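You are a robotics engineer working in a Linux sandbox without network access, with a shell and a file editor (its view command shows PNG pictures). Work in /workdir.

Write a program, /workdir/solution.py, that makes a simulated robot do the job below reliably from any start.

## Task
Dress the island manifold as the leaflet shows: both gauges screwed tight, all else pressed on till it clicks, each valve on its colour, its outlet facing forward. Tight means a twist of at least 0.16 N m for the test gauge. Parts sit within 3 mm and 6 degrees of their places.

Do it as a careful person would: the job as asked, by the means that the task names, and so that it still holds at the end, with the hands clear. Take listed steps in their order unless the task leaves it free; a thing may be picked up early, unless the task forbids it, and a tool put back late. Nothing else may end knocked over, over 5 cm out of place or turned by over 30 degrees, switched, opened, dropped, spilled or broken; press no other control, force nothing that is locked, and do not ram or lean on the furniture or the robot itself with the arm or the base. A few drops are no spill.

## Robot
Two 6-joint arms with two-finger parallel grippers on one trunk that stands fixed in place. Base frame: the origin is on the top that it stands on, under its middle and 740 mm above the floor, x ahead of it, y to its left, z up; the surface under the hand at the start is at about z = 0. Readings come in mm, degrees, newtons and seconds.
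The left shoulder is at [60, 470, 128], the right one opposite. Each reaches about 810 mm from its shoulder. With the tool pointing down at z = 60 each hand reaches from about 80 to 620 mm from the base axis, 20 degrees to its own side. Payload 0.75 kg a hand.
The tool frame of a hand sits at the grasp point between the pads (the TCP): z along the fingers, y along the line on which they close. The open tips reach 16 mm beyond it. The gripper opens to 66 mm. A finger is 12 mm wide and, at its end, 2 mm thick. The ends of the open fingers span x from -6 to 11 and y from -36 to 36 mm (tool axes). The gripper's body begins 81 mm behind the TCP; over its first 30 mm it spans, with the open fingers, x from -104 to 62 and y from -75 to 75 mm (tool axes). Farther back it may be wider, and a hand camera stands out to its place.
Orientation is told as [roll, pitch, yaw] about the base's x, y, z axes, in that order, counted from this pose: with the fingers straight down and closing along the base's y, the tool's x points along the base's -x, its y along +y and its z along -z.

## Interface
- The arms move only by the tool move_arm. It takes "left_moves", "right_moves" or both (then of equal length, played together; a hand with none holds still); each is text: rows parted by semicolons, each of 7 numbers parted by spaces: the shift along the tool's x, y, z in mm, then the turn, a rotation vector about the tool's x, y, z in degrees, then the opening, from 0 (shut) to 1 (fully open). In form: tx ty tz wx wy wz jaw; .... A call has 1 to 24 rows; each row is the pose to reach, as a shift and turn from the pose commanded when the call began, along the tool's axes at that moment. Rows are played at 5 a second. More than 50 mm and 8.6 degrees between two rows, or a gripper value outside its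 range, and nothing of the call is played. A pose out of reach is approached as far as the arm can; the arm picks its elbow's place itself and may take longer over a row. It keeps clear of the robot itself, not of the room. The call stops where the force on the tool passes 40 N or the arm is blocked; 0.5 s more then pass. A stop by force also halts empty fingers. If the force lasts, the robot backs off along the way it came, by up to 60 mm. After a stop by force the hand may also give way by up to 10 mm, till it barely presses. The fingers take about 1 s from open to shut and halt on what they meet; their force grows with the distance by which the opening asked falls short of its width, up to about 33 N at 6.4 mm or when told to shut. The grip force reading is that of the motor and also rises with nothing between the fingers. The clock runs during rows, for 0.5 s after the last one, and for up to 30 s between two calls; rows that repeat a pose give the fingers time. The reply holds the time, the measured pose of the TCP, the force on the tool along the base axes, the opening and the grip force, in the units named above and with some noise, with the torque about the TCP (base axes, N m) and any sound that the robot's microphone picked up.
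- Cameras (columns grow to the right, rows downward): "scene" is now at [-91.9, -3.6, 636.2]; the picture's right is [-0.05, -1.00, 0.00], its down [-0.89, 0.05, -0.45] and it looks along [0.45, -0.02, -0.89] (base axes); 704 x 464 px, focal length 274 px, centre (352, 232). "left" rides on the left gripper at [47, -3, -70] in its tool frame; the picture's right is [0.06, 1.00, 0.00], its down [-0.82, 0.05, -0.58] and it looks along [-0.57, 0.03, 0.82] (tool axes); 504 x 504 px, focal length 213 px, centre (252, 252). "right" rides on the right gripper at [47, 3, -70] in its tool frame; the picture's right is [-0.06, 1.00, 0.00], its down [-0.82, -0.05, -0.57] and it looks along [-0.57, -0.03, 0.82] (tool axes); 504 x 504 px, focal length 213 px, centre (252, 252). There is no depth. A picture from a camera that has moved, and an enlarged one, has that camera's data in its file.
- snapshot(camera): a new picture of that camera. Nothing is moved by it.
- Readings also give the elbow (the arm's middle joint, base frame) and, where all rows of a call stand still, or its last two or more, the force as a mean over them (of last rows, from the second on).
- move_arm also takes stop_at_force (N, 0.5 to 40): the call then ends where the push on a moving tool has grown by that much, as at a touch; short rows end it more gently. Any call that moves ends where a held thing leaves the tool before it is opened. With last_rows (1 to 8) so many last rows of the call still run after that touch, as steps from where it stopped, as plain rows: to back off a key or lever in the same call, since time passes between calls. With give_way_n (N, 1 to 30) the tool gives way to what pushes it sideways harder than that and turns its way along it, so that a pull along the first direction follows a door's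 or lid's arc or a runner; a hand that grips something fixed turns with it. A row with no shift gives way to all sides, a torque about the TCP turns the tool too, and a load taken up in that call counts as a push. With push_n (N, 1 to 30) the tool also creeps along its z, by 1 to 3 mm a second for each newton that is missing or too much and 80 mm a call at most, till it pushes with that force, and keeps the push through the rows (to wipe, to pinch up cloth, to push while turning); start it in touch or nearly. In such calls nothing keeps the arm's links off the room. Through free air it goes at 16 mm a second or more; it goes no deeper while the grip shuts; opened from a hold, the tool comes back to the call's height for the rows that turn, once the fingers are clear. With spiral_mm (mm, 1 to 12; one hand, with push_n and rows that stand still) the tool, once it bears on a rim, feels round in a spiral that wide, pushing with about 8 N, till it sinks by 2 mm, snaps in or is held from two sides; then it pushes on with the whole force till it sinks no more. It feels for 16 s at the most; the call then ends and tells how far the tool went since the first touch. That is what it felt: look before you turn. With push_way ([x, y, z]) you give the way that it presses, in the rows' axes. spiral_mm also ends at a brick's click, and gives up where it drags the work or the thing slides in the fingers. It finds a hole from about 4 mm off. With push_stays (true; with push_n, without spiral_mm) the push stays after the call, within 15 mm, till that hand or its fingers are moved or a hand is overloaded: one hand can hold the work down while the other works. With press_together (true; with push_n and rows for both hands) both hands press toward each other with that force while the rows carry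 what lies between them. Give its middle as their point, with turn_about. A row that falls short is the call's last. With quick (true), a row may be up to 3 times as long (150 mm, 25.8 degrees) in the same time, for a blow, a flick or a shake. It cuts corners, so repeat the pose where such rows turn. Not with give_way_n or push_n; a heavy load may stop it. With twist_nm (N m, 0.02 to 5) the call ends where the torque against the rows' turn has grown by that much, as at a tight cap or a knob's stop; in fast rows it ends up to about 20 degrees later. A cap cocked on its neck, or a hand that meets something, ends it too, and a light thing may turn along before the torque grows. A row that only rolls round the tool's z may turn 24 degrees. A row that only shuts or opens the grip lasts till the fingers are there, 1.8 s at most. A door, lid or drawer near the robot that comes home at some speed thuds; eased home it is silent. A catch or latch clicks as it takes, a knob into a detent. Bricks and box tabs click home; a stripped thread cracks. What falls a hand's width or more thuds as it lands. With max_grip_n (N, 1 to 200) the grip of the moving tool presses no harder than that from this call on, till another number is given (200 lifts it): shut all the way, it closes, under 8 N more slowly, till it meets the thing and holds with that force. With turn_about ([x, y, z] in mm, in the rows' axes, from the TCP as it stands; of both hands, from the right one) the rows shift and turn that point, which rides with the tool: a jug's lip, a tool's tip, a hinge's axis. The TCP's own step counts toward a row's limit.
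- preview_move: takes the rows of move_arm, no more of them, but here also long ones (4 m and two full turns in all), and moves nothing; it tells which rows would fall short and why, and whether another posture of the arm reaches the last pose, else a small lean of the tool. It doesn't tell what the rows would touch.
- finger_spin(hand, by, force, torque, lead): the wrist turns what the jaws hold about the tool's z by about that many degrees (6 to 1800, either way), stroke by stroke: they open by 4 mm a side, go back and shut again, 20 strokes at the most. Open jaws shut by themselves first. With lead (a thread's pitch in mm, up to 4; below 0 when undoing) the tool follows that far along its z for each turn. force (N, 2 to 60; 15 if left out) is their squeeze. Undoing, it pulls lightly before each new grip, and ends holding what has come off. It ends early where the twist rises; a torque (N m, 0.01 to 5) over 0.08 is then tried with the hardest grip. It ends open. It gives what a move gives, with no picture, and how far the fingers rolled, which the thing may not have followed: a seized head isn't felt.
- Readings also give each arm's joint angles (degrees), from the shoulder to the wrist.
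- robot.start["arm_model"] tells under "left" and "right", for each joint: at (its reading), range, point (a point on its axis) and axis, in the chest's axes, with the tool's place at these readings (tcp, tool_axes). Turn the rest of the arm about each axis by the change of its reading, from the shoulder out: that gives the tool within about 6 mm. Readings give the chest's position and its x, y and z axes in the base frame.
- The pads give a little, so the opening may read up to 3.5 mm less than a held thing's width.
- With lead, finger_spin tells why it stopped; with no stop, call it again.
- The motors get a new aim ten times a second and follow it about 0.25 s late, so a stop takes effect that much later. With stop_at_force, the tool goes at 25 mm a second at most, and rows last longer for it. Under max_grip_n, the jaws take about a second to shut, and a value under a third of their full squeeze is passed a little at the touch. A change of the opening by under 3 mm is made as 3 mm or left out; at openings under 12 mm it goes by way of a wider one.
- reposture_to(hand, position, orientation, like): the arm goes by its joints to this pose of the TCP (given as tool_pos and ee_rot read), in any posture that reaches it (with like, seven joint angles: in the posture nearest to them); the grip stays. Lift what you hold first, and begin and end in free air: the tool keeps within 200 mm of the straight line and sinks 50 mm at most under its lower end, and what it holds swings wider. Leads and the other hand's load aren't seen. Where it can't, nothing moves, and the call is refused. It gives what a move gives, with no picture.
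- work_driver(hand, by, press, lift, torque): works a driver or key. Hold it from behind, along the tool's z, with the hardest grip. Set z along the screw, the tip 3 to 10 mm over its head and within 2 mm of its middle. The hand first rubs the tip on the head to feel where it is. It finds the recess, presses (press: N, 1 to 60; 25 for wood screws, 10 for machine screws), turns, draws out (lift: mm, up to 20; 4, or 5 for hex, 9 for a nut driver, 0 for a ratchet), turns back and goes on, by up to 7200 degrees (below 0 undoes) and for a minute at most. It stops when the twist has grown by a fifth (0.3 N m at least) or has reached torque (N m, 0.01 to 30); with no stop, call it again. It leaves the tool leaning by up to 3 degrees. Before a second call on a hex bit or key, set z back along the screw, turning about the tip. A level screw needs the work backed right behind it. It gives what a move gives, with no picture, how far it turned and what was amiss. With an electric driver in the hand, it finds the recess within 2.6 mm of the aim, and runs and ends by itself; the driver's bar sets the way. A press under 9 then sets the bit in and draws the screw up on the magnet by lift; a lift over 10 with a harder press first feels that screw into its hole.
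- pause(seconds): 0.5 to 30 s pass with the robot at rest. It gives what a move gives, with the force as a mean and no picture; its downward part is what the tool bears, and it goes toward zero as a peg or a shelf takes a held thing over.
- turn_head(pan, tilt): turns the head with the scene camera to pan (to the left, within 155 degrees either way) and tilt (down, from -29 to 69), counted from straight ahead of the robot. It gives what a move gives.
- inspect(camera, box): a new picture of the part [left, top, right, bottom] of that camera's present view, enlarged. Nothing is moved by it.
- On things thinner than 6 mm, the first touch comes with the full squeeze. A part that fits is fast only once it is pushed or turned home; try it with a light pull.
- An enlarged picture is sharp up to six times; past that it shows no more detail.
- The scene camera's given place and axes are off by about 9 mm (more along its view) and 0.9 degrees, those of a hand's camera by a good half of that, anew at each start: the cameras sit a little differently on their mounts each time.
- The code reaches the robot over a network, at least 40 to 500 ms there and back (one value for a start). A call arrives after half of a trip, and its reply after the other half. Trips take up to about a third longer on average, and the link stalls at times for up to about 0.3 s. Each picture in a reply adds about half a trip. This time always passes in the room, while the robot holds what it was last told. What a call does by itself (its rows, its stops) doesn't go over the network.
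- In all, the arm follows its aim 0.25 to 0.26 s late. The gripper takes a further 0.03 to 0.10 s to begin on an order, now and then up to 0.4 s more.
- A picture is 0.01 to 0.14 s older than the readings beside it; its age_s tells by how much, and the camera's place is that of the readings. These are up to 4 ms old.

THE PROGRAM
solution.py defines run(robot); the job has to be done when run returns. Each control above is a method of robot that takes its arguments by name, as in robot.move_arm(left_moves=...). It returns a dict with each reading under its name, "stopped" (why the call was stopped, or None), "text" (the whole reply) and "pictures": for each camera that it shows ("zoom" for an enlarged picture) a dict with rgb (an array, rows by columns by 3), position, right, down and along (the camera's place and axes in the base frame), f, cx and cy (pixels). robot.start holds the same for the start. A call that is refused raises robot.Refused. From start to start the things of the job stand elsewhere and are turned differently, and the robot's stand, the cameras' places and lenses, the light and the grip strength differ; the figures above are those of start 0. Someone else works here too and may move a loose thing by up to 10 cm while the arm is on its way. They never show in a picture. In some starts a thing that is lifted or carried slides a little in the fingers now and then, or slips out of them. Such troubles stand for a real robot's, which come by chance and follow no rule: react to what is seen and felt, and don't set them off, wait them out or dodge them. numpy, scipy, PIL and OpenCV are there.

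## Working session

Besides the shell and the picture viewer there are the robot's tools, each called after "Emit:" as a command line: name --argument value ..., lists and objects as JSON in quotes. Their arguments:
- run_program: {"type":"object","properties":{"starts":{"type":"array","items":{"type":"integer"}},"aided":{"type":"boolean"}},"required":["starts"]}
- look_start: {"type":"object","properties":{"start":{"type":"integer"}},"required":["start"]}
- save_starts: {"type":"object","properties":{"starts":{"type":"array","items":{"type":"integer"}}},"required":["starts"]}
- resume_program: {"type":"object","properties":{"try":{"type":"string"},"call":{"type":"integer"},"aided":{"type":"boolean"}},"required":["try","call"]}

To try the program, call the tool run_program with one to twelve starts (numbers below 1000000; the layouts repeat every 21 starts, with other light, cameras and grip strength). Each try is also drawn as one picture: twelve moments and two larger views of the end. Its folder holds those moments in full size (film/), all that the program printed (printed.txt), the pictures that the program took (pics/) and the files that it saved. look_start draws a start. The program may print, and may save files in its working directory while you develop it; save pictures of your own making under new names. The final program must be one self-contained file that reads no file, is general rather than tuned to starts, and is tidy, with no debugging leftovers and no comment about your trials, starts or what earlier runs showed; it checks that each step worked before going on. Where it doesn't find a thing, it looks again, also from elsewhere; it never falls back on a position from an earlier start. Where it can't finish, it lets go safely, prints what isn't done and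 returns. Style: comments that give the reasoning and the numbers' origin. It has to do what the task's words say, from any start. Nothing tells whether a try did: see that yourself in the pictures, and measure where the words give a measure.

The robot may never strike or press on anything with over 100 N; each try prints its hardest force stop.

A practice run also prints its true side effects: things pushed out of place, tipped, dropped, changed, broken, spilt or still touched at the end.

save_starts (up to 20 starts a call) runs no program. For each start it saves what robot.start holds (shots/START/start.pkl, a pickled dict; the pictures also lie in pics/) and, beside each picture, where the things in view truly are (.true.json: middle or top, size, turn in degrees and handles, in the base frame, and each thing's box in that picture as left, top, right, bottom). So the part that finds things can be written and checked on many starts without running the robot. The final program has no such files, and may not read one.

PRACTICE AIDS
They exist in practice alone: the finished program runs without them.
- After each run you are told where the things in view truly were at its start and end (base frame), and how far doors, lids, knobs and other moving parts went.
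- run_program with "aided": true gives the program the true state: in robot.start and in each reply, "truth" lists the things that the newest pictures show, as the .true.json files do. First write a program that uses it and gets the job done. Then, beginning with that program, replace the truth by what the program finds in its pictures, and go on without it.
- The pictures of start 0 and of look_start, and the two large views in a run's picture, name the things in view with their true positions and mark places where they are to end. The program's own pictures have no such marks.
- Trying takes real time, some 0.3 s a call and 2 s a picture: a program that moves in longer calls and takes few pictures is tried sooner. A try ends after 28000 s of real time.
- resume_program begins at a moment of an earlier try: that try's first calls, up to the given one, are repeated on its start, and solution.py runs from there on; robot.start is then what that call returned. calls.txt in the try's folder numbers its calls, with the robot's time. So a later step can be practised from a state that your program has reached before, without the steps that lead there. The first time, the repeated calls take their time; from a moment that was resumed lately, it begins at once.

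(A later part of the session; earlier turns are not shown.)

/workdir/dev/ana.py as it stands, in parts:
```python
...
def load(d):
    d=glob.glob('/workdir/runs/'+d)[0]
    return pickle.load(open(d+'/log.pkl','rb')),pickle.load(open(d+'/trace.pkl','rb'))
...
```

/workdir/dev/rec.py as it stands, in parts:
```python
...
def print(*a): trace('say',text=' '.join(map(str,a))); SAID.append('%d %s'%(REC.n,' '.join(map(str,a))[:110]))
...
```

```bash
cd /workdir; ls; wc -l src/*.py
```

```text
dev
pics
runs
shots
solution.py
src
src_v2
src_v3
src_v4
start0
    93 src/a_geom.py
   136 src/b_shape.py
    42 src/b_solid.py
    29 src/c_colours.py
   156 src/c_things.py
   228 src/d_see.py
   125 src/e_body.py
   181 src/f_arm.py
   222 src/g_world.py
   132 src/h_measure.py
   310 src/i_find.py
   280 src/j_plan.py
   167 src/k_handle.py
   259 src/l_fit.py
   192 src/m_job.py
  2552 total
```

Emit:
resume_program --try "032_start48" --call 743

```text
start 48: the program ran to its end; ended at 2032 s after 471 calls; force stops 0; side effects: none; picture: runs/033_start48/film.png
truly, at the start (base frame, mm): red banded valve middle [194.0, 249.0, 12.0], turned 63.0 degrees; red handwheel middle [147.0, -316.0, 10.0], turned -160.0 degrees; yellow banded valve middle [220.0, 119.0, 32.0], turned 47.0 degrees; red handwheel middle [255.0, -397.0, 10.0], turned 9.0 degrees; blue banded valve middle [435.0, 122.0, 12.0], turned 116.0 degrees; blue handwheel middle [196.0, -178.0, 10.0], turned -27.0 degrees; green banded valve middle [535.0, 263.0, 12.0], turned -172.0 degrees; blue handwheel middle [183.0, -404.0, 10.0], turned 77.0 degrees; white banded valve middle [199.0, 359.0, 12.0], turned 169.0 degrees; blue handwheel middle [139.0, -104.0, 10.0], turned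 -135.0 degrees; test gauge middle [438.0, -45.0, 25.0], turned 162.0 degrees; water hammer arrester middle [297.0, 250.0, 13.0], turned -30.0 degrees; red supply pipe middle [422.0, 355.0, 61.0], turned -69.0 degrees; test gauge middle [471.0, -284.0, 25.0], turned -164.0 degrees; water hammer arrester middle [296.0, -267.0, 13.0], turned 52.0 degrees; blue supply pipe middle [442.0, 303.0, 61.0], turned -69.0 degrees
truly, at the end (base frame, mm): red banded valve middle [355.0, -25.0, 98.0], turned -90.0 degrees; red handwheel middle [361.0, -86.0, 128.0], turned -18.0 degrees; yellow banded valve middle [354.0, -85.0, 98.0], turned -90.0 degrees; red handwheel middle [362.0, -25.0, 128.0], turned -89.0 degrees; blue banded valve middle [271.0, -25.0, 98.0], turned -89.0 degrees; blue handwheel middle [278.0, -85.0, 128.0], turned 112.0 degrees; green banded valve middle [271.0, -85.0, 98.0], turned -89.0 degrees; blue handwheel middle [278.0, -145.0, 128.0], turned -134.0 degrees; white banded valve middle [271.0, -145.0, 98.0], turned -91.0 degrees; blue handwheel middle [278.0, -25.0, 128.0], turned 117.0 degrees; test gauge middle [278.0, 100.0, 91.0], turned 105.0 degrees; water hammer arrester middle [278.0, 35.0, 113.0], turned -72.0 degrees; red supply pipe middle [362.0, 160.0, 121.0], turned -62.0 degrees; test gauge middle [362.0, 100.0, 91.0], turned 155.0 degrees; water hammer arrester middle [362.0, 35.0, 113.0], turned 166.0 degrees; blue supply pipe middle [278.0, 160.0, 121.0], turned -31.0 degrees
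471 Not done: back gauge, front gauge
calls 471 pics 169 sim 2020 cpu 101 real 554
```

```bash
cd /workdir; cat src/m_job.py; cat runs/033_start48/printed.txt | cut -c1-220 | head -120
```

```text
# --------------------------------------------------------------------------------------------------
# The job.
# --------------------------------------------------------------------------------------------------

# At most, for one seat in one round: moves, troubles and searches for its part; and in all, returns to a part that is on it.
MOVES, TROUBLES, SEARCHES, MENDS = 30, 7, 3, 4
ROUNDS = 3                      # at most, for each step


def last_seat(kind):
    return [seat for seat in SEATS if seat.kind is kind][-1]


def done(world, seat):
    part = world.on_seat(seat)
    return part is not None and part.home and not part.jolted and abs(seated_miss(world, part)[5]) < ASKEW


def put_aside(world, part, seat):
    _, _, pose = Planner(world, part, seat).best_put([Pick(0, part.hand, inv(part.grip), part.width)], strict=False)
    if pose is None:
        raise Trouble(f"there is no place to set the {part.kind.name} down")
    set_down(world, part, pose)


def bring_on(world, part, seat):
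    """The held part's next stage: its seat, the other hand, or a place where it can be taken better."""
    planner = Planner(world, part, seat)
    cost, spin = planner.fit()
    pick, pose = planner.handover() if cost > 50 else (Pick(), None)
    if cost < min(pick.cost, 80):
        if not fit_part(world, part, seat, spin):
            put_aside(world, part, seat)                    # a new grip may do better
            raise Trouble(f"the {part.kind.name} doesn't go onto its seat")
    elif pick.cost < 90:
        hand_over(world, part, pick, pose)
    else:
        put_aside(world, part, seat)


def fetch(world, planner, pick, depth=0):
    """Take a part, or first another that is in the way of that."""
    blocker = planner.blocker() if pick.cost > 130 and depth < 2 else None
    if blocker:
        other = Planner(world, blocker, last_seat(blocker.kind))
        fetch(world, other, other.pick_to_move(), depth + 1)
    elif np.isfinite(pick.cost):
        take(world, planner.part, pick)
    else:
        raise Trouble(f"no hand can take the {planner.part.kind.name}")


def visit(world, seat):
    """Bring the nearer hand to look down on a seat, and return its arm."""
    arm = world.arms[int(seat_pose(world, seat)[1, 3] < 0)]
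    station = lookout(world, arm, carry(seat_pose(world, seat), 20 * Z), distance=190)
    if station is None:
        raise Trouble(f"no hand gets to look at the seat of the {seat.name}")
    world.travel(arm, station)
    return arm


def search_seat(world, seat):
    """A part that is nowhere on the bench may have stayed on its seat, or slipped onto it."""
    part = Part(seat.kind, seat_pose(world, seat))
    if sight_seated(world, part, seat, *sight_seat(world, visit(world, seat), seat, world.manifold)):
        world.parts.append(part)


def review(world, part):
    """See once more how a part sits. With the arms out of the way, the head makes out a valve's turn to half a degree."""
    for arm in world.arms:
        world.park(arm)
    head, manifold = sight_from_head(world, part.seat)
    if manifold is None or not sight_seated(world, part, part.seat, [head], manifold):
        check_seated(world, part, visit(world, part.seat), world.manifold)


def start_on(world, seat):
    """With empty hands: take a part for the seat, or first one that would be walled in by then."""
    for part in world.loose:
        planner = Planner(world, part, last_seat(part.kind))
        if part.kind is not seat.kind and part.rescues:
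            if planner.walled_in() and np.isfinite((pick := planner.pick_to_move()).cost):
                part.rescues -= 1
                return fetch(world, planner, pick)
            part.rescues = 0
    planners = [Planner(world, part, seat) for part in world.loose if part.kind is seat.kind]
    pick, planner = min(((planner.pick(), planner) for planner in planners), key=lambda found: found[0].cost)
    return fetch(world, planner, pick)


def next_move(world, seat):
    held, seated = next((part for part in world.parts if part.hand), None), world.on_seat(seat)
    if held and held.kind is seat.kind and not seated:
        bring_on(world, held, seat)
    elif held:
        put_aside(world, held, last_seat(held.kind))
    elif seated:
        seated.mended += 1
        (turn_seated if seated.kind is GAUGE or (seated.home and not seated.jolted) else press_on_top)(world, seated)
    elif world.lost or not any(part.kind is seat.kind for part in world.loose):
        look_again(world)
        if seat.kind in missing(world):
            world.phantoms = []                             # the next search may believe what this one would not
            search_seat(world, seat)
        if not world.on_seat(seat) and not any(part.kind is seat.kind for part in world.loose):
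            raise Trouble(f"no {seat.kind.name} is in sight")
    else:
        start_on(world, seat)


def recover(world):
    """After a mishap: see what the hands still hold, and get them clear of things."""
    reply = world.robot.pause(seconds=1)
    for arm in world.arms:
        if arm.stopped:
            world.jolt(arm)
        arm.note(reply)
        if (load := world.load(arm)) and not still_held(load):
            world.lose(load)
        with contextlib.suppress(Trouble, world.robot.Refused):
            world.back_off(arm)


def attempt(world, name, step, *arguments):
    """Run a step, and recover if it fails. A ValueError comes of a fit or a plan that has no solution."""
    try:
        step(world, *arguments)
        return True
    except (Trouble, world.robot.Refused, ValueError) as trouble:
        print(f"{name}: {trouble}")
        trace("trouble", where=traceback.format_exc())
        recover(world)
        return False


def fill(world, seat):
    troubles = searches = 0
    for _ in range(MOVES):
        seated = world.on_seat(seat)
        searches += not seated and not any(part.kind is seat.kind and not part.seat for part in world.parts)
        if done(world, seat) or troubles >= TROUBLES or searches > SEARCHES or (seated and seated.mended >= MENDS):
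            break
        troubles += not attempt(world, seat.name, next_move, seat)


def prepare(world):
    for arm in world.arms:
        world.park(arm)
    for arm in world.arms:
        world.look(arm)                                     # from here the bench fills its picture, and sets its colours
    survey(world, calibrate(world))


def clear_away(world, arm):
    if load := world.load(arm):
        put_aside(world, load, last_seat(load.kind))
    world.park(arm)


def work_through(world, seats):
    for seat in seats:
        if seat.on and world.on_seat(seat.on):              # a valve can't be mended once its wheel is on
            fill(world, seat.on)
        if not seat.on or world.on_seat(seat.on):
            fill(world, seat)
    for seat in filter(world.on_seat, seats):
        attempt(world, seat.name, review, world.on_seat(seat))


def dress(world):
    """Step by step, then all once more. What isn't right is tried again before the next step makes it harder to get at."""
    for seats in STEPS + [SEATS]:
        for _ in range(ROUNDS):
            work_through(world, seats)
            if all(done(world, seat) for seat in seats):
                break


def wind_up(world):
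    for arm in world.arms:
        any(attempt(world, f"parking the {arm.name} arm", clear_away, arm) for _ in range(3))
    undone = [seat.name for seat in SEATS if not done(world, seat)]
    print("Not done: " + ", ".join(undone) if undone else "The manifold is dressed.")


def run(robot):
    world = World(robot)
    if any(attempt(world, "measuring", prepare) for _ in range(3)):
        dress(world)
    wind_up(world)
471 Not done: back gauge, front gauge
calls 471 pics 169 sim 2020 cpu 101 real 554
```

```bash
cd /workdir; cat src/l_fit.py; cat dev/rec.py; cat dev/mkres.py
```

```text
# --------------------------------------------------------------------------------------------------
# Fitting a part: lining it up, entering it, and pressing or screwing it home.
# --------------------------------------------------------------------------------------------------

HOVER = 5                       # mm over the rim at which a part is lined up
ENTRY = 5                       # mm; so far in, a part is guided by its seat but doesn't drag yet
SEAL = 12                       # mm; no seal drags so far above home, so what sticks there is caught on the rim
HELD_PUSH = 33                  # N; at about 30 a part begins to slide between the pads
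PITCH, THREAD = 2, 6            # a gauge's thread takes hold 6 mm above home
TIGHT = 0.3                     # N m: the job asks for 0.16, and the wrist's friction may hide 0.1
SCREW_GRIP = 18                 # N; the pads then slip at about 0.5 N m, which spares the thread
STROKE = 150                    # the wrist rolls this far to either side of its middle
ASKEW = 3.5                     # degrees by which a valve may be turned: the job's 6, less what a picture may err by


def sight_from_head(world, seat):
    """The head's enlarged view of a seat, and the manifold's pose in it; that is None if too little of it shows."""
    head = world.look_scene(carry(seat_pose(world, seat), 10 * Z), (150, 100))
    fit = fit_manifold(world, head, world.manifold, (3, 1.5, 1), (3, 3, 3, 0.15, 0.15, 0.15))
    trace("head", share=fit.share, count=fit.count, pose=fit.pose)
    return head, fit.pose if fit.share > 0.35 and fit.count > 60 else None


def sight_seat(world, arm, seat, manifold):
    """Views of a seat from the hand and from the head, and the manifold's pose in this arm's own reckoning.

    A mouth finds its stub from 1.5 mm off at most. The arm isn't that true, but the pictures are, from part to manifold."""
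    hand = world.look(arm)
    near = fit_manifold(world, hand, manifold, (4, 2, 1.2, 1), (4, 4, 4, 0.7, 0.7, 0.7))
    head, far = sight_from_head(world, seat)
    trace("sight", near=(near.share, near.count), pose=near.pose, far_pose=far, doubt=near.doubt)
    if near.share < 0.35 or near.count < 60:
        raise Trouble("the manifold is not where it was")
    if far is None:
        return [hand], near.pose
    head.pose = near.pose @ inv(far) @ head.pose
    return [hand, head], near.pose


def sight_held(world, part, seat, place, manifold):
    """The manifold's pose, and the step from a place on it to the held part."""
    views, manifold = sight_seat(world, part.hand, seat, manifold)
    if not measure_grip(world, part, views):
        raise Trouble(f"the {part.kind.name} can't be made out in the fingers")
    return manifold, to_step(inv(manifold @ place) @ views[0].tool @ part.grip)


def line_up(world, part, seat, place, manifold):
    """Hold the part over its home at place on the manifold. Returns the manifold's pose and the tool's settled goal."""
    arm, over, goal = part.hand, shift(z=seat.depth + HOVER) @ place, None
    for _ in range(4):
        manifold, miss = sight_held(world, part, seat, over, manifold)
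        trace("hover", miss=miss)
        if np.isinf(fitting_cost(world, part, world.manifold[None] @ place)[0]):
            raise Trouble(f"the {part.kind.name} has slid in the fingers")
        settled = goal is not None
        if not settled or norm(miss[:2]) > 0.5 or abs(miss[2]) > 2.5 or norm(miss[3:]) > 1.5:
            goal = manifold @ over @ inv(part.grip)
            arm.settle(goal, -Z, 0.45, part.grip)
        if settled and norm(miss[:3]) < 2.5:                # so short a step is as sure by the readings as by new pictures
            break
    return manifold, goal


def enter(world, part, seat, place, manifold):
    """Lower the held part onto its seat, ENTRY deep. Returns the manifold's pose in the arm's reckoning, and whether it went on."""
    arm = part.hand
    manifold, goal = line_up(world, part, seat, place, manifold)
    for push in (0, 4):                                     # the arm may trail by 3 mm; a light push makes up for that
        arm.insist(arm.advance(shift(z=-HOVER - ENTRY - 1) @ goal, 3, push))
        if (arm.tool - goal)[2, 3] < 1 - HOVER - ENTRY:
            break
    manifold, miss = sight_held(world, part, seat, shift(z=seat.depth) @ seat.pose, manifold)
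    trace("entered", miss=miss, force=arm.force, push=push)
    return manifold, miss[2] < -ENTRY / 2 and norm(miss[:2]) < 2.7          # below the rim and not beside it


def ease_off(arm, tool):
    """Stop pushing or twisting at this pose, but go on bearing down a little: a pull of 5 N may undo a click."""
    arm.follow(arm.joints_at(shift(z=-2) @ tool), 10, 0 * arm.way)


def press(arm, tool, slack, most, jam=np.inf, clicks=1):
    """Push toward the tool pose, harder and harder, till so many clicks come, the force reads most, or the tool is slack past it.

    The joints may be softer than STIFFNESS says, so the push that is asked may have to be far above the reading.
    False if a push that overcomes the joints' friction leaves the tool more than jam short of the pose."""
    due, aside = arm.clicks + clicks, np.zeros(2)
    for push in range(6, 75, 4):
        miss, last = (arm.tool - tool)[:3, 3], arm.clicks >= due            # a click may come 1 mm before the stop: one push more
        if miss[2] < -slack:
            break
        if push > 18 and miss[2] > jam and not last:
            return False
        aside -= 0.6 * (miss[:2] - np.clip(miss[:2], -1, 1))
        went = arm.advance(shift(*np.clip(aside, -6, 6), max(miss[2] - 4, 0)) @ tool, 3, push)
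        trace("press", push=push, miss=(arm.tool - tool)[:3, 3], force=arm.force, clicks=arm.clicks - due + clicks, stopped=arm.stopped)
        if last or not went or arm.force[2] > most:
            break
    ease_off(arm, shift(z=(arm.tool - tool)[2, 3]) @ tool)
    return True


def screw(part, height):
    """Screw the held gauge down from so high above home, stroke by stroke. It is tight once a new grip meets the twist again."""
    arm, due, turned, tight_at = part.hand, 360 * height / PITCH, 0, -np.inf
    while turned < due + 900:
        arm.set_jaw(0, max_grip_n=SCREW_GRIP if turned < due + 300 else 200)
        if not still_held(part):
            return False
        twisted = False
        while not twisted and (left := STROKE - arm.joints[5]) > 10:
            # A stop takes effect late, so the last half turn goes slowly.
            fast = due - 150 - turned
            angle, step = (min(left, fast), 24) if fast > 10 and np.isinf(tight_at) else (min(left, 140), 6)
            rolled, twisted = arm.roll(angle, step, PITCH * angle / 360 * (turned < due + 50), twist_nm=TIGHT)
            turned += max(rolled, 5)
            trace("stroke", turned=turned, force=arm.force, tool=arm.tool, twisted=twisted, gap=arm.gap)
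        if twisted and turned - tight_at < 45:
            return True
        tight_at = turned if twisted else tight_at
        arm.set_jaw(part.width + 2 * LEAVE_PLAY + 2)
        arm.roll(min((STROKE - 100 if twisted else -STROKE) - arm.joints[5], -10), 24)
    return False


def straighten(part, angle):
    """Turn the held valve on its stub, bearing down on it. The wrist gives, so it is turned on till its readings say so."""
    arm, valve = part.hand, part.hand.tool @ part.grip
    lead = left = angle
    for _ in range(5):
        arm.insist(arm.follow(arm.joints_at(shift(z=-4) @ valve @ rot_z(lead) @ inv(part.grip)), 3))
        left = angle - to_step(inv(valve) @ arm.tool @ part.grip)[5]
        trace("straighten", lead=lead, left=left, gap=arm.gap, torque=np.array(LOG[-1][arm.name + "_wrist_torque"]) * 10)
        if abs(left) < 0.8:
            break
        lead += np.clip(left, -3, 3)
    ease_off(arm, arm.tool)


def sight_seated(world, part, seat, views, manifold):
    """Measure how a part sits on a seat, and note that as its pose. False if it isn't there."""
    home, lift = manifold @ seat.pose, manifold @ inv(world.manifold)
    others = placed(world.things(part), lift)
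    heights, yaws = grid(np.arange(0, seat.depth, 3), range(0, 360, 10) if part.kind.outlet else [0]).T
    poses, votes = home @ shift(z=heights) @ rot_z(yaws), -0.002 * heights
    for view in views:
        view.uncover()
        view.cover(others + view.screens, -5)
        votes = votes + [evidence(view, *skin_in_view(part.kind.shape, pose, view)[:2])[0].mean() for pose in poses]
    starts = [poses[votes.argmax()]] + [lift @ part.pose] * (part.seat is seat)
    fit = max((fit_kind(part.kind, start, views, others, home, (1, 1, 4, 2, 2, 8), (4, 2, 1.2, 1)) for start in starts),
              key=lambda found: found.count)
    miss = to_step(inv(home) @ fit.pose)
    trace("seated", kind=part.kind.name, share=fit.share, count=fit.count, miss=miss, doubt=fit.doubt, votes=votes.max())
    if votes.max() < 0.1 or fit.share < 0.35 or fit.count < 30 or norm(miss[:2]) > 4:
        return False
    part.seat, part.pose = seat, seat_pose(world, seat) @ shift(z=max(miss[2], 0)) @ rot_z(miss[5] * bool(part.kind.outlet))
    part.home = part.home and miss[2] < 2.5
    return True


def check_seated(world, part, arm, manifold):
    """See that the part is on its seat, and how. Returns the manifold's pose in the arm's reckoning."""
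    views, manifold = sight_seat(world, arm, part.seat, manifold)
    if not sight_seated(world, part, part.seat, views, manifold):
        world.lose(part)
        raise Trouble(f"the {part.kind.name} didn't stay on its seat")
    return manifold


def seated_miss(world, part):
    return to_step(inv(seat_pose(world, part.seat)) @ part.pose)


def drive_home(world, part, seat, tool, clicks):
    """Screw or press the entered part till the tool is at that pose, and let it go. False if it jams on the rim instead."""
    arm, jams = part.hand, False
    try:
        if part.kind is GAUGE:
            arm.advance(shift(z=THREAD - 1.5) @ tool, 3)
            part.home = screw(part, THREAD)
        else:
            jams = arm.clicks == clicks and not press(arm, tool, 4, HELD_PUSH, SEAL)
            part.home = arm.clicks > clicks
    finally:                                                # whatever else came of it, it is on its seat and must not be pulled at
        if not jams:
            part.seat = seat
            let_go(part, seat_pose(world, seat))
    return not jams


def fit_part(world, part, seat, spin):
    """False if the part doesn't go on as it is held."""
    arm, clicks, manifold, home = part.hand, part.hand.clicks, world.manifold, seat.pose @ spin
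    world.failed.append((arm, manifold @ home @ inv(part.grip)))                # till it has worked
    world.travel(arm, arm.joints_at(shift(z=seat.depth + 24) @ manifold @ home @ inv(part.grip)))
    # Should the pictures mislead, the later tries feel round the seat.
    for aside in ((0, 0), (0, 0), (1.2, 0), (-1.2, 0), (0, 1.2), (0, -1.2)):
        manifold, entered = enter(world, part, seat, shift(*aside) @ home, manifold)
        if entered and drive_home(world, part, seat, manifold @ home @ inv(part.grip), clicks):
            world.failed.pop()
            check_seated(world, part, arm, manifold)
            return True
        arm.slide(shift(z=12) @ arm.tool, 5)
    return False


def come_to_seated(world, part, holds, gap, back):
    """Bring the better hand to the best of the holds on a seated part, but back from it. Returns hand, hold and manifold."""
    costs = [rate_at_seat(world, arm, part.pose @ holds, gap, back, world.solids(part)) for arm in world.arms]
    choice, index = np.unravel_index(np.argmin(costs), np.shape(costs))
    if np.isinf(costs[choice][index]):
        raise Trouble(f"no hand gets at the {part.kind.name} on its seat")
    arm = world.arms[choice]
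    arm.jaw = min(gap / FULL_GAP, 1)
    world.failed.append((arm, part.pose @ holds[index]))    # if it has to come again, then another way
    world.travel(arm, arm.joints_at(part.pose @ holds[index] @ shift(z=-np.broadcast_to(back, len(holds))[index])))
    return arm, holds[index], check_seated(world, part, arm, world.manifold)


def press_on_top(world, part):
    """Press a part home with the fingertips: on a pipe's wall, beside a valve's spindle, or shut on anything else."""
    kind = part.kind
    height, gap = (51.8, 9) if kind.outlet else (kind.length, 17 * (kind in (RED_PIPE, BLUE_PIPE)))
    tilt, spin = grid(span(30, 10), range(0, 360, 15)).T
    holds = shift(z=height) @ rot_z(spin) @ rot_y(180 + tilt) @ shift(-3, 0, -16)
    arm, hold, manifold = come_to_seated(world, part, holds, gap, 45)
    tool = manifold @ inv(world.manifold) @ part.pose @ hold
    arm.settle(shift(z=kind.length - height + 8) @ tool, -Z, 0.7)
    clicks = arm.clicks
    arm.advance(tool, 4)
    press(arm, shift(z=-seated_miss(world, part)[2]) @ tool, 6, np.inf, clicks=2 if part.jolted and part.seat.on else 1)
    part.home, part.jolted = part.home or arm.clicks > clicks, False
    arm.slide(shift(z=40) @ arm.tool)
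    check_seated(world, part, arm, manifold)


def turn_seated(world, part):
    """Grip a seated part anew: a gauge to screw it on, a valve to turn its outlet forward."""
    grasps = grasps_of(part.kind)
    index = np.flatnonzero(grasps.fits & (grasps.on_hexagon | (part.kind is GAUGE)))
    width = grasps.width[index[0]]
    gap = width + 2 * LEAVE_PLAY + 2
    arm, hold, manifold = come_to_seated(world, part, grasps.holds[index], gap, grasps.back[index])
    pose = manifold @ inv(world.manifold) @ part.pose
    arm.settle(pose @ hold @ shift(z=14 - stand_off(part.kind, hold)), (pose @ hold)[:3, 2], 0.7)
    arm.insist(arm.advance(pose @ hold, 6))
    if not shut_on(part, Pick(0, arm, hold, width, gap), pose):
        raise Trouble(f"the fingers missed the {part.kind.name}")
    miss = seated_miss(world, part)
    try:
        if part.kind is GAUGE:
            part.home, part.jolted = screw(part, miss[2]), False
        else:
            straighten(part, -miss[5])
    finally:
        let_go(part, seat_pose(world, part.seat))
    check_seated(world, part, arm, manifold)


# ---- dev recorder
import pickle, time, traceback, sys, builtins
LOG=[]; TRACE=[]; SAID=[]
class Rec:
    def __init__(s,r): s.r=r; s.start=r.start; s.Refused=r.Refused; s.n=0; s.t=r.start['time']; s.np=0; s.w=None
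    def __getattr__(s,name):
        def f(**k):
            r=getattr(s.r,name)(**k); s.n+=1; s.t=r.get('time',s.t)
            e={a:b for a,b in r.items() if a!='pictures'}
            e['pics']={c:{a:b for a,b in p.items() if a!='rgb'} for c,p in r.get('pictures',{}).items()}
            s.np+=len(e['pics']); fr=sys._getframe(1); st=[]
            while fr: st.append(fr.f_code.co_name); fr=fr.f_back
            e.update(n=s.n,name=name,args=k,tag='',stack=st[:st.index('run') if 'run' in st else 6][::-1]); LOG.append(e); return r
        return f
REC=None
def trace(tag,**k): TRACE.append(dict(tag=tag,n=REC.n,t=REC.t,cpu=time.process_time(),**k))
def print(*a): trace('say',text=' '.join(map(str,a))); SAID.append('%d %s'%(REC.n,' '.join(map(str,a))[:110]))
def state(w):
    nm=lambda a:a.name if a else None
    ph=[(k.name,p) for k,p in w.phantoms]
    return pickle.loads(pickle.dumps(dict(arms={a.name:{k:v for k,v in a.__dict__.items() if k!='robot'} for a in w.arms},
        world={k:(ph if k=='phantoms' else [(a.name,t) for a,t in v] if k=='failed' else v) for k,v in w.__dict__.items() if k not in('robot','arms','parts','overview')},
        parts=[dict(p.__dict__,kind=p.kind.name,seat=SEATS.index(p.seat) if p.seat else None,hand=nm(p.hand)) for p in w.parts])))
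def restore(robot,st):
    w=World.__new__(World); w.robot=robot; w.arms=[]; w.parts=[]
    for n,d in st['arms'].items():
        a=Arm.__new__(Arm); a.__dict__.update(d); a.robot=robot; w.arms.append(a)
        if 'sums' not in d: a.sums=np.eye(6,7); a.sums[3:,6]=-a.bias[:3,3]
    w.__dict__.update(st['world']); A={a.name:a for a in w.arms}; K={k.name:k for k in KINDS}
    w.phantoms=[(K[k],p) for k,p in getattr(w,'phantoms',[])]; w.lost=getattr(w,'lost',[])
    for d in st['parts']:
        p=Part(None,None); p.__dict__.update(d); p.kind=K[d['kind']]; p.seat=None if d['seat'] is None else SEATS[d['seat']]; p.hand=A.get(d['hand'])
        w.parts.append(p)
    w.failed=[(A[a],t) for a,t in getattr(w,'failed',[])]
    return w
_view=World.view
def _v(self,camera,picture,pose,screens):
    v=_view(self,camera,picture,pose,screens); v.n=REC.n; trace('view',camera=camera,pose=pose,state=state(self)); return v
World.view=_v
_next=next_move
def next_move(world,seat): trace('move',seat=seat.name,state=state(world)); _next(world,seat)
def _wrap(name):
    f=globals()[name]
    def g(world,part,*a):
        trace('do',what=name,kind=part.kind.name,place=part.place,args=[dict(x._asdict(),arm=x.arm.name) if isinstance(x,Pick) else getattr(x,'name',x) for x in a]); return f(world,part,*a)
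    globals()[name]=g
for _n in('take','hand_over','set_down','fit_part','press_on_top','turn_seated'): _wrap(_n)
_run=run
RESUME=None
def run(robot):
    global REC
    REC=Rec(robot); t0=time.time()
    try:
        if RESUME:
            import base64,zlib
            w=restore(REC,pickle.loads(zlib.decompress(base64.b64decode(RESUME)))); w.look_scene(); dress(w); wind_up(w)
        else: _run(REC)
    except Exception: print('CRASH'); SAID.append(traceback.format_exc()[-600:])
    finally:
        pickle.dump(LOG,open('log.pkl','wb')); pickle.dump(TRACE,open('trace.pkl','wb'))
        pickle.dump({k:(v if k!='pictures' else {c:{a:b for a,b in p.items() if a!='rgb'} for c,p in v.items()}) for k,v in robot.start.items()},open('start.pkl','wb'))
        builtins.print('\n'.join(SAID[-6:])); builtins.print('calls',REC.n,'pics',REC.np,'sim %.0f'%REC.t,'cpu %.0f'%time.process_time(),'real %.0f'%(time.time()-t0))
import sys,ana,base64,zlib,pickle
L,T=ana.load(sys.argv[1]); n=int(sys.argv[2])
t=[t for t in T if t['tag']=='move' and t['n']<=n][-1]
print('resume at call',t['n'],t['seat'])
s='RESUME=%r\n'%base64.b64encode(zlib.compress(pickle.dumps(t['state']))).decode()
if len(sys.argv)>3: s+='def dress(w):\n    for seat in SEATS[%d:][:%s]: fill(w,seat)\n'%([n for n in range(17) if ['back gauge','front gauge','back red pipe','front blue pipe','back cap','back arrester','front arrester','back red valve','back yellow valve','front blue valve','front green valve','front white valve','back red handwheel on the red valve','back red handwheel on the yellow valve','front blue handwheel on the blue valve','front blue handwheel on the green valve','front blue handwheel on the white valve'][n]==t['seat']][0],sys.argv[3])
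open('res.py','w').write(s)
```

```bash
cd /workdir/dev; export OMP_NUM_THREADS=1 OPENBLAS_NUM_THREADS=1; cat ana.py | head -40; python3 - <<'E'
import ana, numpy as np
np.set_printoptions(precision=1,suppress=True,linewidth=200)
L,T=ana.load('033_start48')
for t in T:
    if t['tag']=='seated': print(t['n'],t['kind'],round(t['share'],2),t['count'],t['miss'],round(t['votes'],2))
    if t['tag']=='do': print('   DO',t['n'],t['what'],t['kind'])
    if t['tag']=='say': print('   SAY',t['n'],t['text'])
E
```

```text
import sys,pickle,collections,glob,numpy as np
np.set_printoptions(suppress=True,precision=1,linewidth=190)
def A(x): return np.round(np.asarray(x,float),1).tolist()
def load(d):
    d=glob.glob('/workdir/runs/'+d)[0]
    return pickle.load(open(d+'/log.pkl','rb')),pickle.load(open(d+'/trace.pkl','rb'))
def actions(d):
    L,T=load(d); ev=[t for t in T if t['tag'] in('do','say')]
    for a,b in zip(ev,ev[1:]+[T[-1]]):
        pics=sum(len(e['pics']) for e in L[a['n']:b['n']])
        if a['tag']=='say': print(a['n'],'SAY',a['text'][:150],'| calls',b['n']-a['n'],'pics',pics); continue
        p=[x for x in a['args'] if isinstance(x,dict)]
        print(a['n'],'%4.0f'%a['t'],a['what'],a['kind'],np.round(a['place']).astype(int).tolist(),(p[0]['arm'],round(float(p[0]['cost']))) if p else '','| calls',b['n']-a['n'],'pics',pics,'sim %.0f cpu %.0f'%(b['t']-a['t'],b['cpu']-a['cpu']))
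def detail(d,n0,n1,skip=('view','move')):
    L,T=load(d)
    for t in T:
        if n0<=t['n']<=n1 and t['tag'] not in skip:
            o={}
            for k,v in t.items():
                if k in('tag','n','t','cpu','state','args'): continue
                if isinstance(v,np.ndarray): o[k]=A(v[:3,3]) if v.shape==(4,4) else A(v)
                elif isinstance(v,(float,np.floating)): o[k]=round(float(v),2)
                elif isinstance(v,tuple): o[k]=[round(float(x),2) for x in v]
                elif isinstance(v,np.integer): o[k]=int(v)
                else: o[k]=v
            print(t['n'],t['tag'],' '.join(f'{k}={v}' for k,v in o.items()))
if __name__=='__main__':
    if len(sys.argv)==2: actions(sys.argv[1])
    else: detail(sys.argv[1],int(sys.argv[2]),int(sys.argv[3]))
3 gauge 0.69 191 [ 0.8  0.   3.2 -0.7  1.3  0. ] 0.89
4 gauge 0.69 177 [ 1.   0.3  3.1 -0.4  0.9 -0. ] 0.86
   DO 4 turn_seated gauge
8 gauge 0.66 296 [-0.2 -0.2 -0.4 -0.2 -0.3  0. ] 1.5
27 gauge 0.68 295 [-0.4 -0.3 -0.4 -0.2 -0.2 -0. ] 1.48
   DO 27 turn_seated gauge
31 gauge 0.65 258 [ 0.3 -0.   0.1 -0.1 -0.1 -0. ] 1.33
48 gauge 0.68 271 [ 0.3  0.1  0.2 -0.  -0.2 -0. ] 1.42
52 gauge 0.71 187 [ 0.9  0.2  2.7 -0.4  0.9 -0. ] 0.87
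53 gauge 0.71 182 [ 1.   0.1  2.7 -0.6  0.7  0. ] 0.9
   DO 53 turn_seated gauge
57 gauge 0.66 292 [ 0.2 -0.   0.3 -0.2 -0.2 -0. ] 1.7
75 gauge 0.64 284 [ 0.1 -0.   0.1 -0.2 -0.3  0. ] 1.71
   DO 75 turn_seated gauge
79 gauge 0.64 274 [0.3 0.3 0.7 0.1 0.1 0. ] 1.67
95 gauge 0.61 268 [ 0.4  0.2  0.4  0.  -0.1 -0. ] 1.66
99 gauge 0.68 187 [ 1.   0.2  3.5 -0.6  1.4  0. ] 0.87
100 gauge 0.72 186 [ 0.9  0.2  2.4 -0.4  0.6  0. ] 0.89
101 red pipe 0.87 109 [-0.4 -0.2 -1.7 -0.1 -0.2  0. ] 0.8
102 blue pipe 0.92 110 [-0.   0.1 -1.8 -0.  -0.1  0. ] 0.82
103 cap 0.92 112 [ 0.3 -0.   0.   0.   0.2  0. ] 0.89
104 arrester 0.88 213 [-0.2 -0.  -0.2 -0.2  0.8 -0. ] 0.7
105 arrester 0.88 176 [-0.2 -0.  -0.3 -0.3  0.7 -0. ] 0.59
106 red valve 0.85 151 [-0.3 -0.2  0.4 -1.5  2.1  0.6] 0.49
107 yellow valve 0.72 135 [-0.1  0.3  0.1  0.7  2.  -9.9] 0.54
108 blue valve 0.73 104 [ 0.1 -0.3 -2.3 -0.9 -0.6  0.4] 0.61
109 green valve 0.77 123 [-0.1  0.2 -0.9  0.8  0.2  0.2] 0.54
110 white valve 0.79 139 [-0.1  0.1 -0.2 -0.6  1.5 -1.4] 0.54
   DO 110 turn_seated yellow valve
113 yellow valve 0.72 225 [ -0.1   0.4  -0.8   0.8   1.1 -10.2] 1.21
125 yellow valve 0.7 217 [-0.6  0.1 -0.7 -0.5  1.6 -0.2] 1.21
128 red valve 0.86 152 [-0.3 -0.2  0.4 -1.5  2.   0.6] 0.47
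129 yellow valve 0.8 147 [ 0.2  0.1  0.4 -0.5  1.9 -0.2] 0.48
130 blue valve 0.67 97 [ 0.2 -0.5 -1.9 -1.  -0.6  0.6] 0.63
131 green valve 0.78 125 [-0.1  0.2 -0.8  0.8  0.2  0.1] 0.56
132 white valve 0.78 136 [-0.1  0.  -0.1 -0.5  1.7 -1.3] 0.52
   DO 132 take red handwheel
   DO 141 fit_part red handwheel
170 red handwheel 0.97 166 [-0.1 -0.4 -1.3 -1.3  0.8  0. ] 1.46
   DO 170 take red handwheel
   DO 181 fit_part red handwheel
207 red handwheel 0.83 98 [-0.3  0.5 -1.2 -0.5 -0.3  0. ] 1.14
   DO 207 take blue handwheel
   DO 218 fit_part blue handwheel
244 blue handwheel 0.97 222 [-0.4 -0.2 -0.7 -0.1  0.8  0. ] 1.94
   DO 244 take blue handwheel
   DO 255 fit_part blue handwheel
282 blue handwheel 0.96 214 [-0.3 -0.3 -1.1 -0.8  0.8  0. ] 1.96
   DO 282 take blue handwheel
   DO 294 fit_part blue handwheel
319 blue handwheel 0.97 85 [-0.1  0.1 -1.5 -0.7  0.  -0. ] 1.0
322 red handwheel 0.99 145 [ 0.4 -0.1 -0.1 -0.9  1.6  0. ] 0.94
323 red handwheel 0.97 138 [ 0.7  1.  -0.6 -1.5  2.7  0. ] 0.84
324 blue handwheel 0.96 128 [ 0.2 -0.3 -0.1 -0.2  0.9  0. ] 0.98
325 blue handwheel 0.96 128 [ 0.1 -0.3 -0.6 -0.4  0.7 -0. ] 0.96
326 blue handwheel 0.99 137 [ 0.2 -0.2 -0.6 -0.6  0.8  0. ] 0.94
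   DO 326 turn_seated gauge
330 gauge 0.77 344 [-0.1 -0.1 -0.3 -0.1 -0.4 -0. ] 1.82
347 gauge 0.79 344 [-0.  -0.  -0.3  0.  -0.4 -0. ] 1.84
351 gauge 0.7 191 [ 0.9  0.2  3.4 -0.6  1.4 -0. ] 0.89
352 gauge 0.71 184 [ 0.9  0.1  2.6 -0.5  0.7 -0. ] 0.89
353 red pipe 0.87 109 [-0.4 -0.2 -1.6 -0.1 -0.2  0. ] 0.8
354 blue pipe 0.92 110 [-0.   0.1 -1.9  0.  -0.1  0. ] 0.8
355 cap 0.93 114 [ 0.3  0.   0.1  0.1  0.3 -0. ] 0.9
356 arrester 0.88 212 [-0.3 -0.  -0.2 -0.1  0.8 -0. ] 0.74
357 arrester 0.91 182 [-0.2 -0.  -0.3 -0.2  0.7 -0. ] 0.6
358 red valve 0.92 116 [-0.2  0.  -0.4 -0.2  1.   0.2] 0.3
359 yellow valve 0.82 99 [-0.2  0.1 -0.  -0.7  2.1  0.1] 0.29
360 blue valve 0.7 55 [-0.  -0.4 -1.8 -0.4 -0.   0.2] 0.28
361 green valve 0.86 78 [-0.1  0.  -0.5 -0.4  1.  -0.4] 0.29
362 white valve 0.77 83 [-0.1  0.  -0.3 -0.1  1.1 -1.7] 0.35
363 red handwheel 0.98 144 [ 0.4 -0.2 -0.1 -1.   1.6  0. ] 0.93
364 red handwheel 0.96 137 [ 0.7  1.  -0.6 -1.6  2.7  0. ] 0.82
365 blue handwheel 0.96 128 [ 0.2 -0.3 -0.1 -0.3  0.9  0. ] 0.98
366 blue handwheel 0.97 129 [ 0.1 -0.3 -0.6 -0.5  0.7 -0. ] 0.96
367 blue handwheel 0.99 138 [ 0.2 -0.2 -0.5 -0.5  0.8  0. ] 0.93
   DO 367 turn_seated gauge
371 gauge 0.76 327 [ 0.2 -0.   0.3 -0.  -0.2  0. ] 1.56
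388 gauge 0.78 343 [ 0.1  0.   0.1  0.  -0.3  0. ] 1.62
   DO 388 turn_seated gauge
392 gauge 0.72 309 [-0.1  0.1 -0.  -0.   0.  -0. ] 1.81
408 gauge 0.69 299 [-0.   0.1 -0.  -0.1 -0.   0. ] 1.76
412 gauge 0.71 190 [ 0.8  0.1  3.  -0.5  1.1  0. ] 0.88
413 gauge 0.73 189 [ 1.   0.2  2.6 -0.4  0.6 -0. ] 0.87
414 red pipe 0.87 109 [-0.4 -0.2 -1.7 -0.1 -0.2  0. ] 0.79
415 blue pipe 0.91 109 [-0.   0.1 -1.9  0.  -0.1 -0. ] 0.82
416 cap 0.93 114 [ 0.4 -0.   0.1  0.1  0.2  0. ] 0.89
417 arrester 0.88 212 [-0.2 -0.  -0.2 -0.2  0.8 -0. ] 0.76
418 arrester 0.9 181 [-0.2 -0.1 -0.3 -0.2  0.7 -0. ] 0.6
419 red valve 0.9 114 [-0.1  0.  -0.4 -0.1  1.   0.3] 0.33
420 yellow valve 0.8 97 [-0.2  0.1 -0.  -0.7  2.1  0.1] 0.23
421 blue valve 0.7 55 [-0.  -0.4 -1.8 -0.5 -0.   0.3] 0.26
422 green valve 0.8 74 [-0.1  0.  -0.8 -0.8  0.7 -0.8] 0.29
423 white valve 0.79 84 [-0.1  0.  -0.3 -0.1  1.2 -1.7] 0.34
424 red handwheel 0.99 145 [ 0.4 -0.1 -0.1 -0.9  1.6 -0. ] 0.92
425 red handwheel 0.96 137 [ 0.7  1.  -0.6 -1.6  2.7  0. ] 0.82
426 blue handwheel 0.96 128 [ 0.2 -0.3 -0.  -0.3  0.9  0. ] 0.98
427 blue handwheel 0.97 129 [ 0.1 -0.3 -0.6 -0.4  0.7  0. ] 0.96
428 blue handwheel 0.99 138 [ 0.2 -0.2 -0.6 -0.6  0.8  0. ] 0.94
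   DO 428 turn_seated gauge
432 gauge 0.77 290 [ 0.3  0.1  0.3 -0.  -0.1  0. ] 1.35
451 gauge 0.72 281 [ 0.3  0.2  0.3  0.  -0.1 -0. ] 1.44
455 gauge 0.7 192 [ 0.9  0.1  3.5 -0.6  1.4 -0. ] 0.89
456 gauge 0.69 177 [ 1.   0.1  2.9 -0.6  0.7  0. ] 0.89
457 red pipe 0.88 110 [-0.4 -0.2 -1.6 -0.1 -0.2  0. ] 0.79
458 blue pipe 0.92 110 [-0.   0.1 -1.8  0.  -0.1 -0. ] 0.82
459 cap 0.94 114 [ 0.4  0.   0.1  0.1  0.3 -0. ] 0.89
460 arrester 0.9 217 [-0.2 -0.1 -0.2 -0.2  0.8  0. ] 0.72
461 arrester 0.89 180 [-0.2 -0.  -0.3 -0.2  0.8 -0. ] 0.61
462 red valve 0.93 117 [-0.1  0.1 -0.3 -0.   1.   0.3] 0.34
463 yellow valve 0.79 96 [-0.2  0.1 -0.1 -0.6  2.1  0.1] 0.26
464 blue valve 0.7 55 [-0.  -0.3 -1.9 -0.2 -0.1  0.4] 0.26
465 green valve 0.78 71 [-0.1  0.  -0.6 -0.7  1.  -0.7] 0.27
466 white valve 0.77 82 [-0.   0.  -0.1 -0.1  1.2 -1.8] 0.34
467 red handwheel 0.98 144 [ 0.4 -0.1 -0.1 -0.9  1.6 -0. ] 0.93
468 red handwheel 0.97 138 [ 0.6  1.  -0.6 -1.6  2.7  0. ] 0.82
469 blue handwheel 0.96 128 [ 0.2 -0.3 -0.  -0.3  0.9  0. ] 0.98
470 blue handwheel 0.96 129 [ 0.1 -0.2 -0.7 -0.3  0.7 -0. ] 0.96
471 blue handwheel 0.99 138 [ 0.2 -0.2 -0.6 -0.6  0.8  0. ] 0.94
   SAY 471 Not done: back gauge, front gauge
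```

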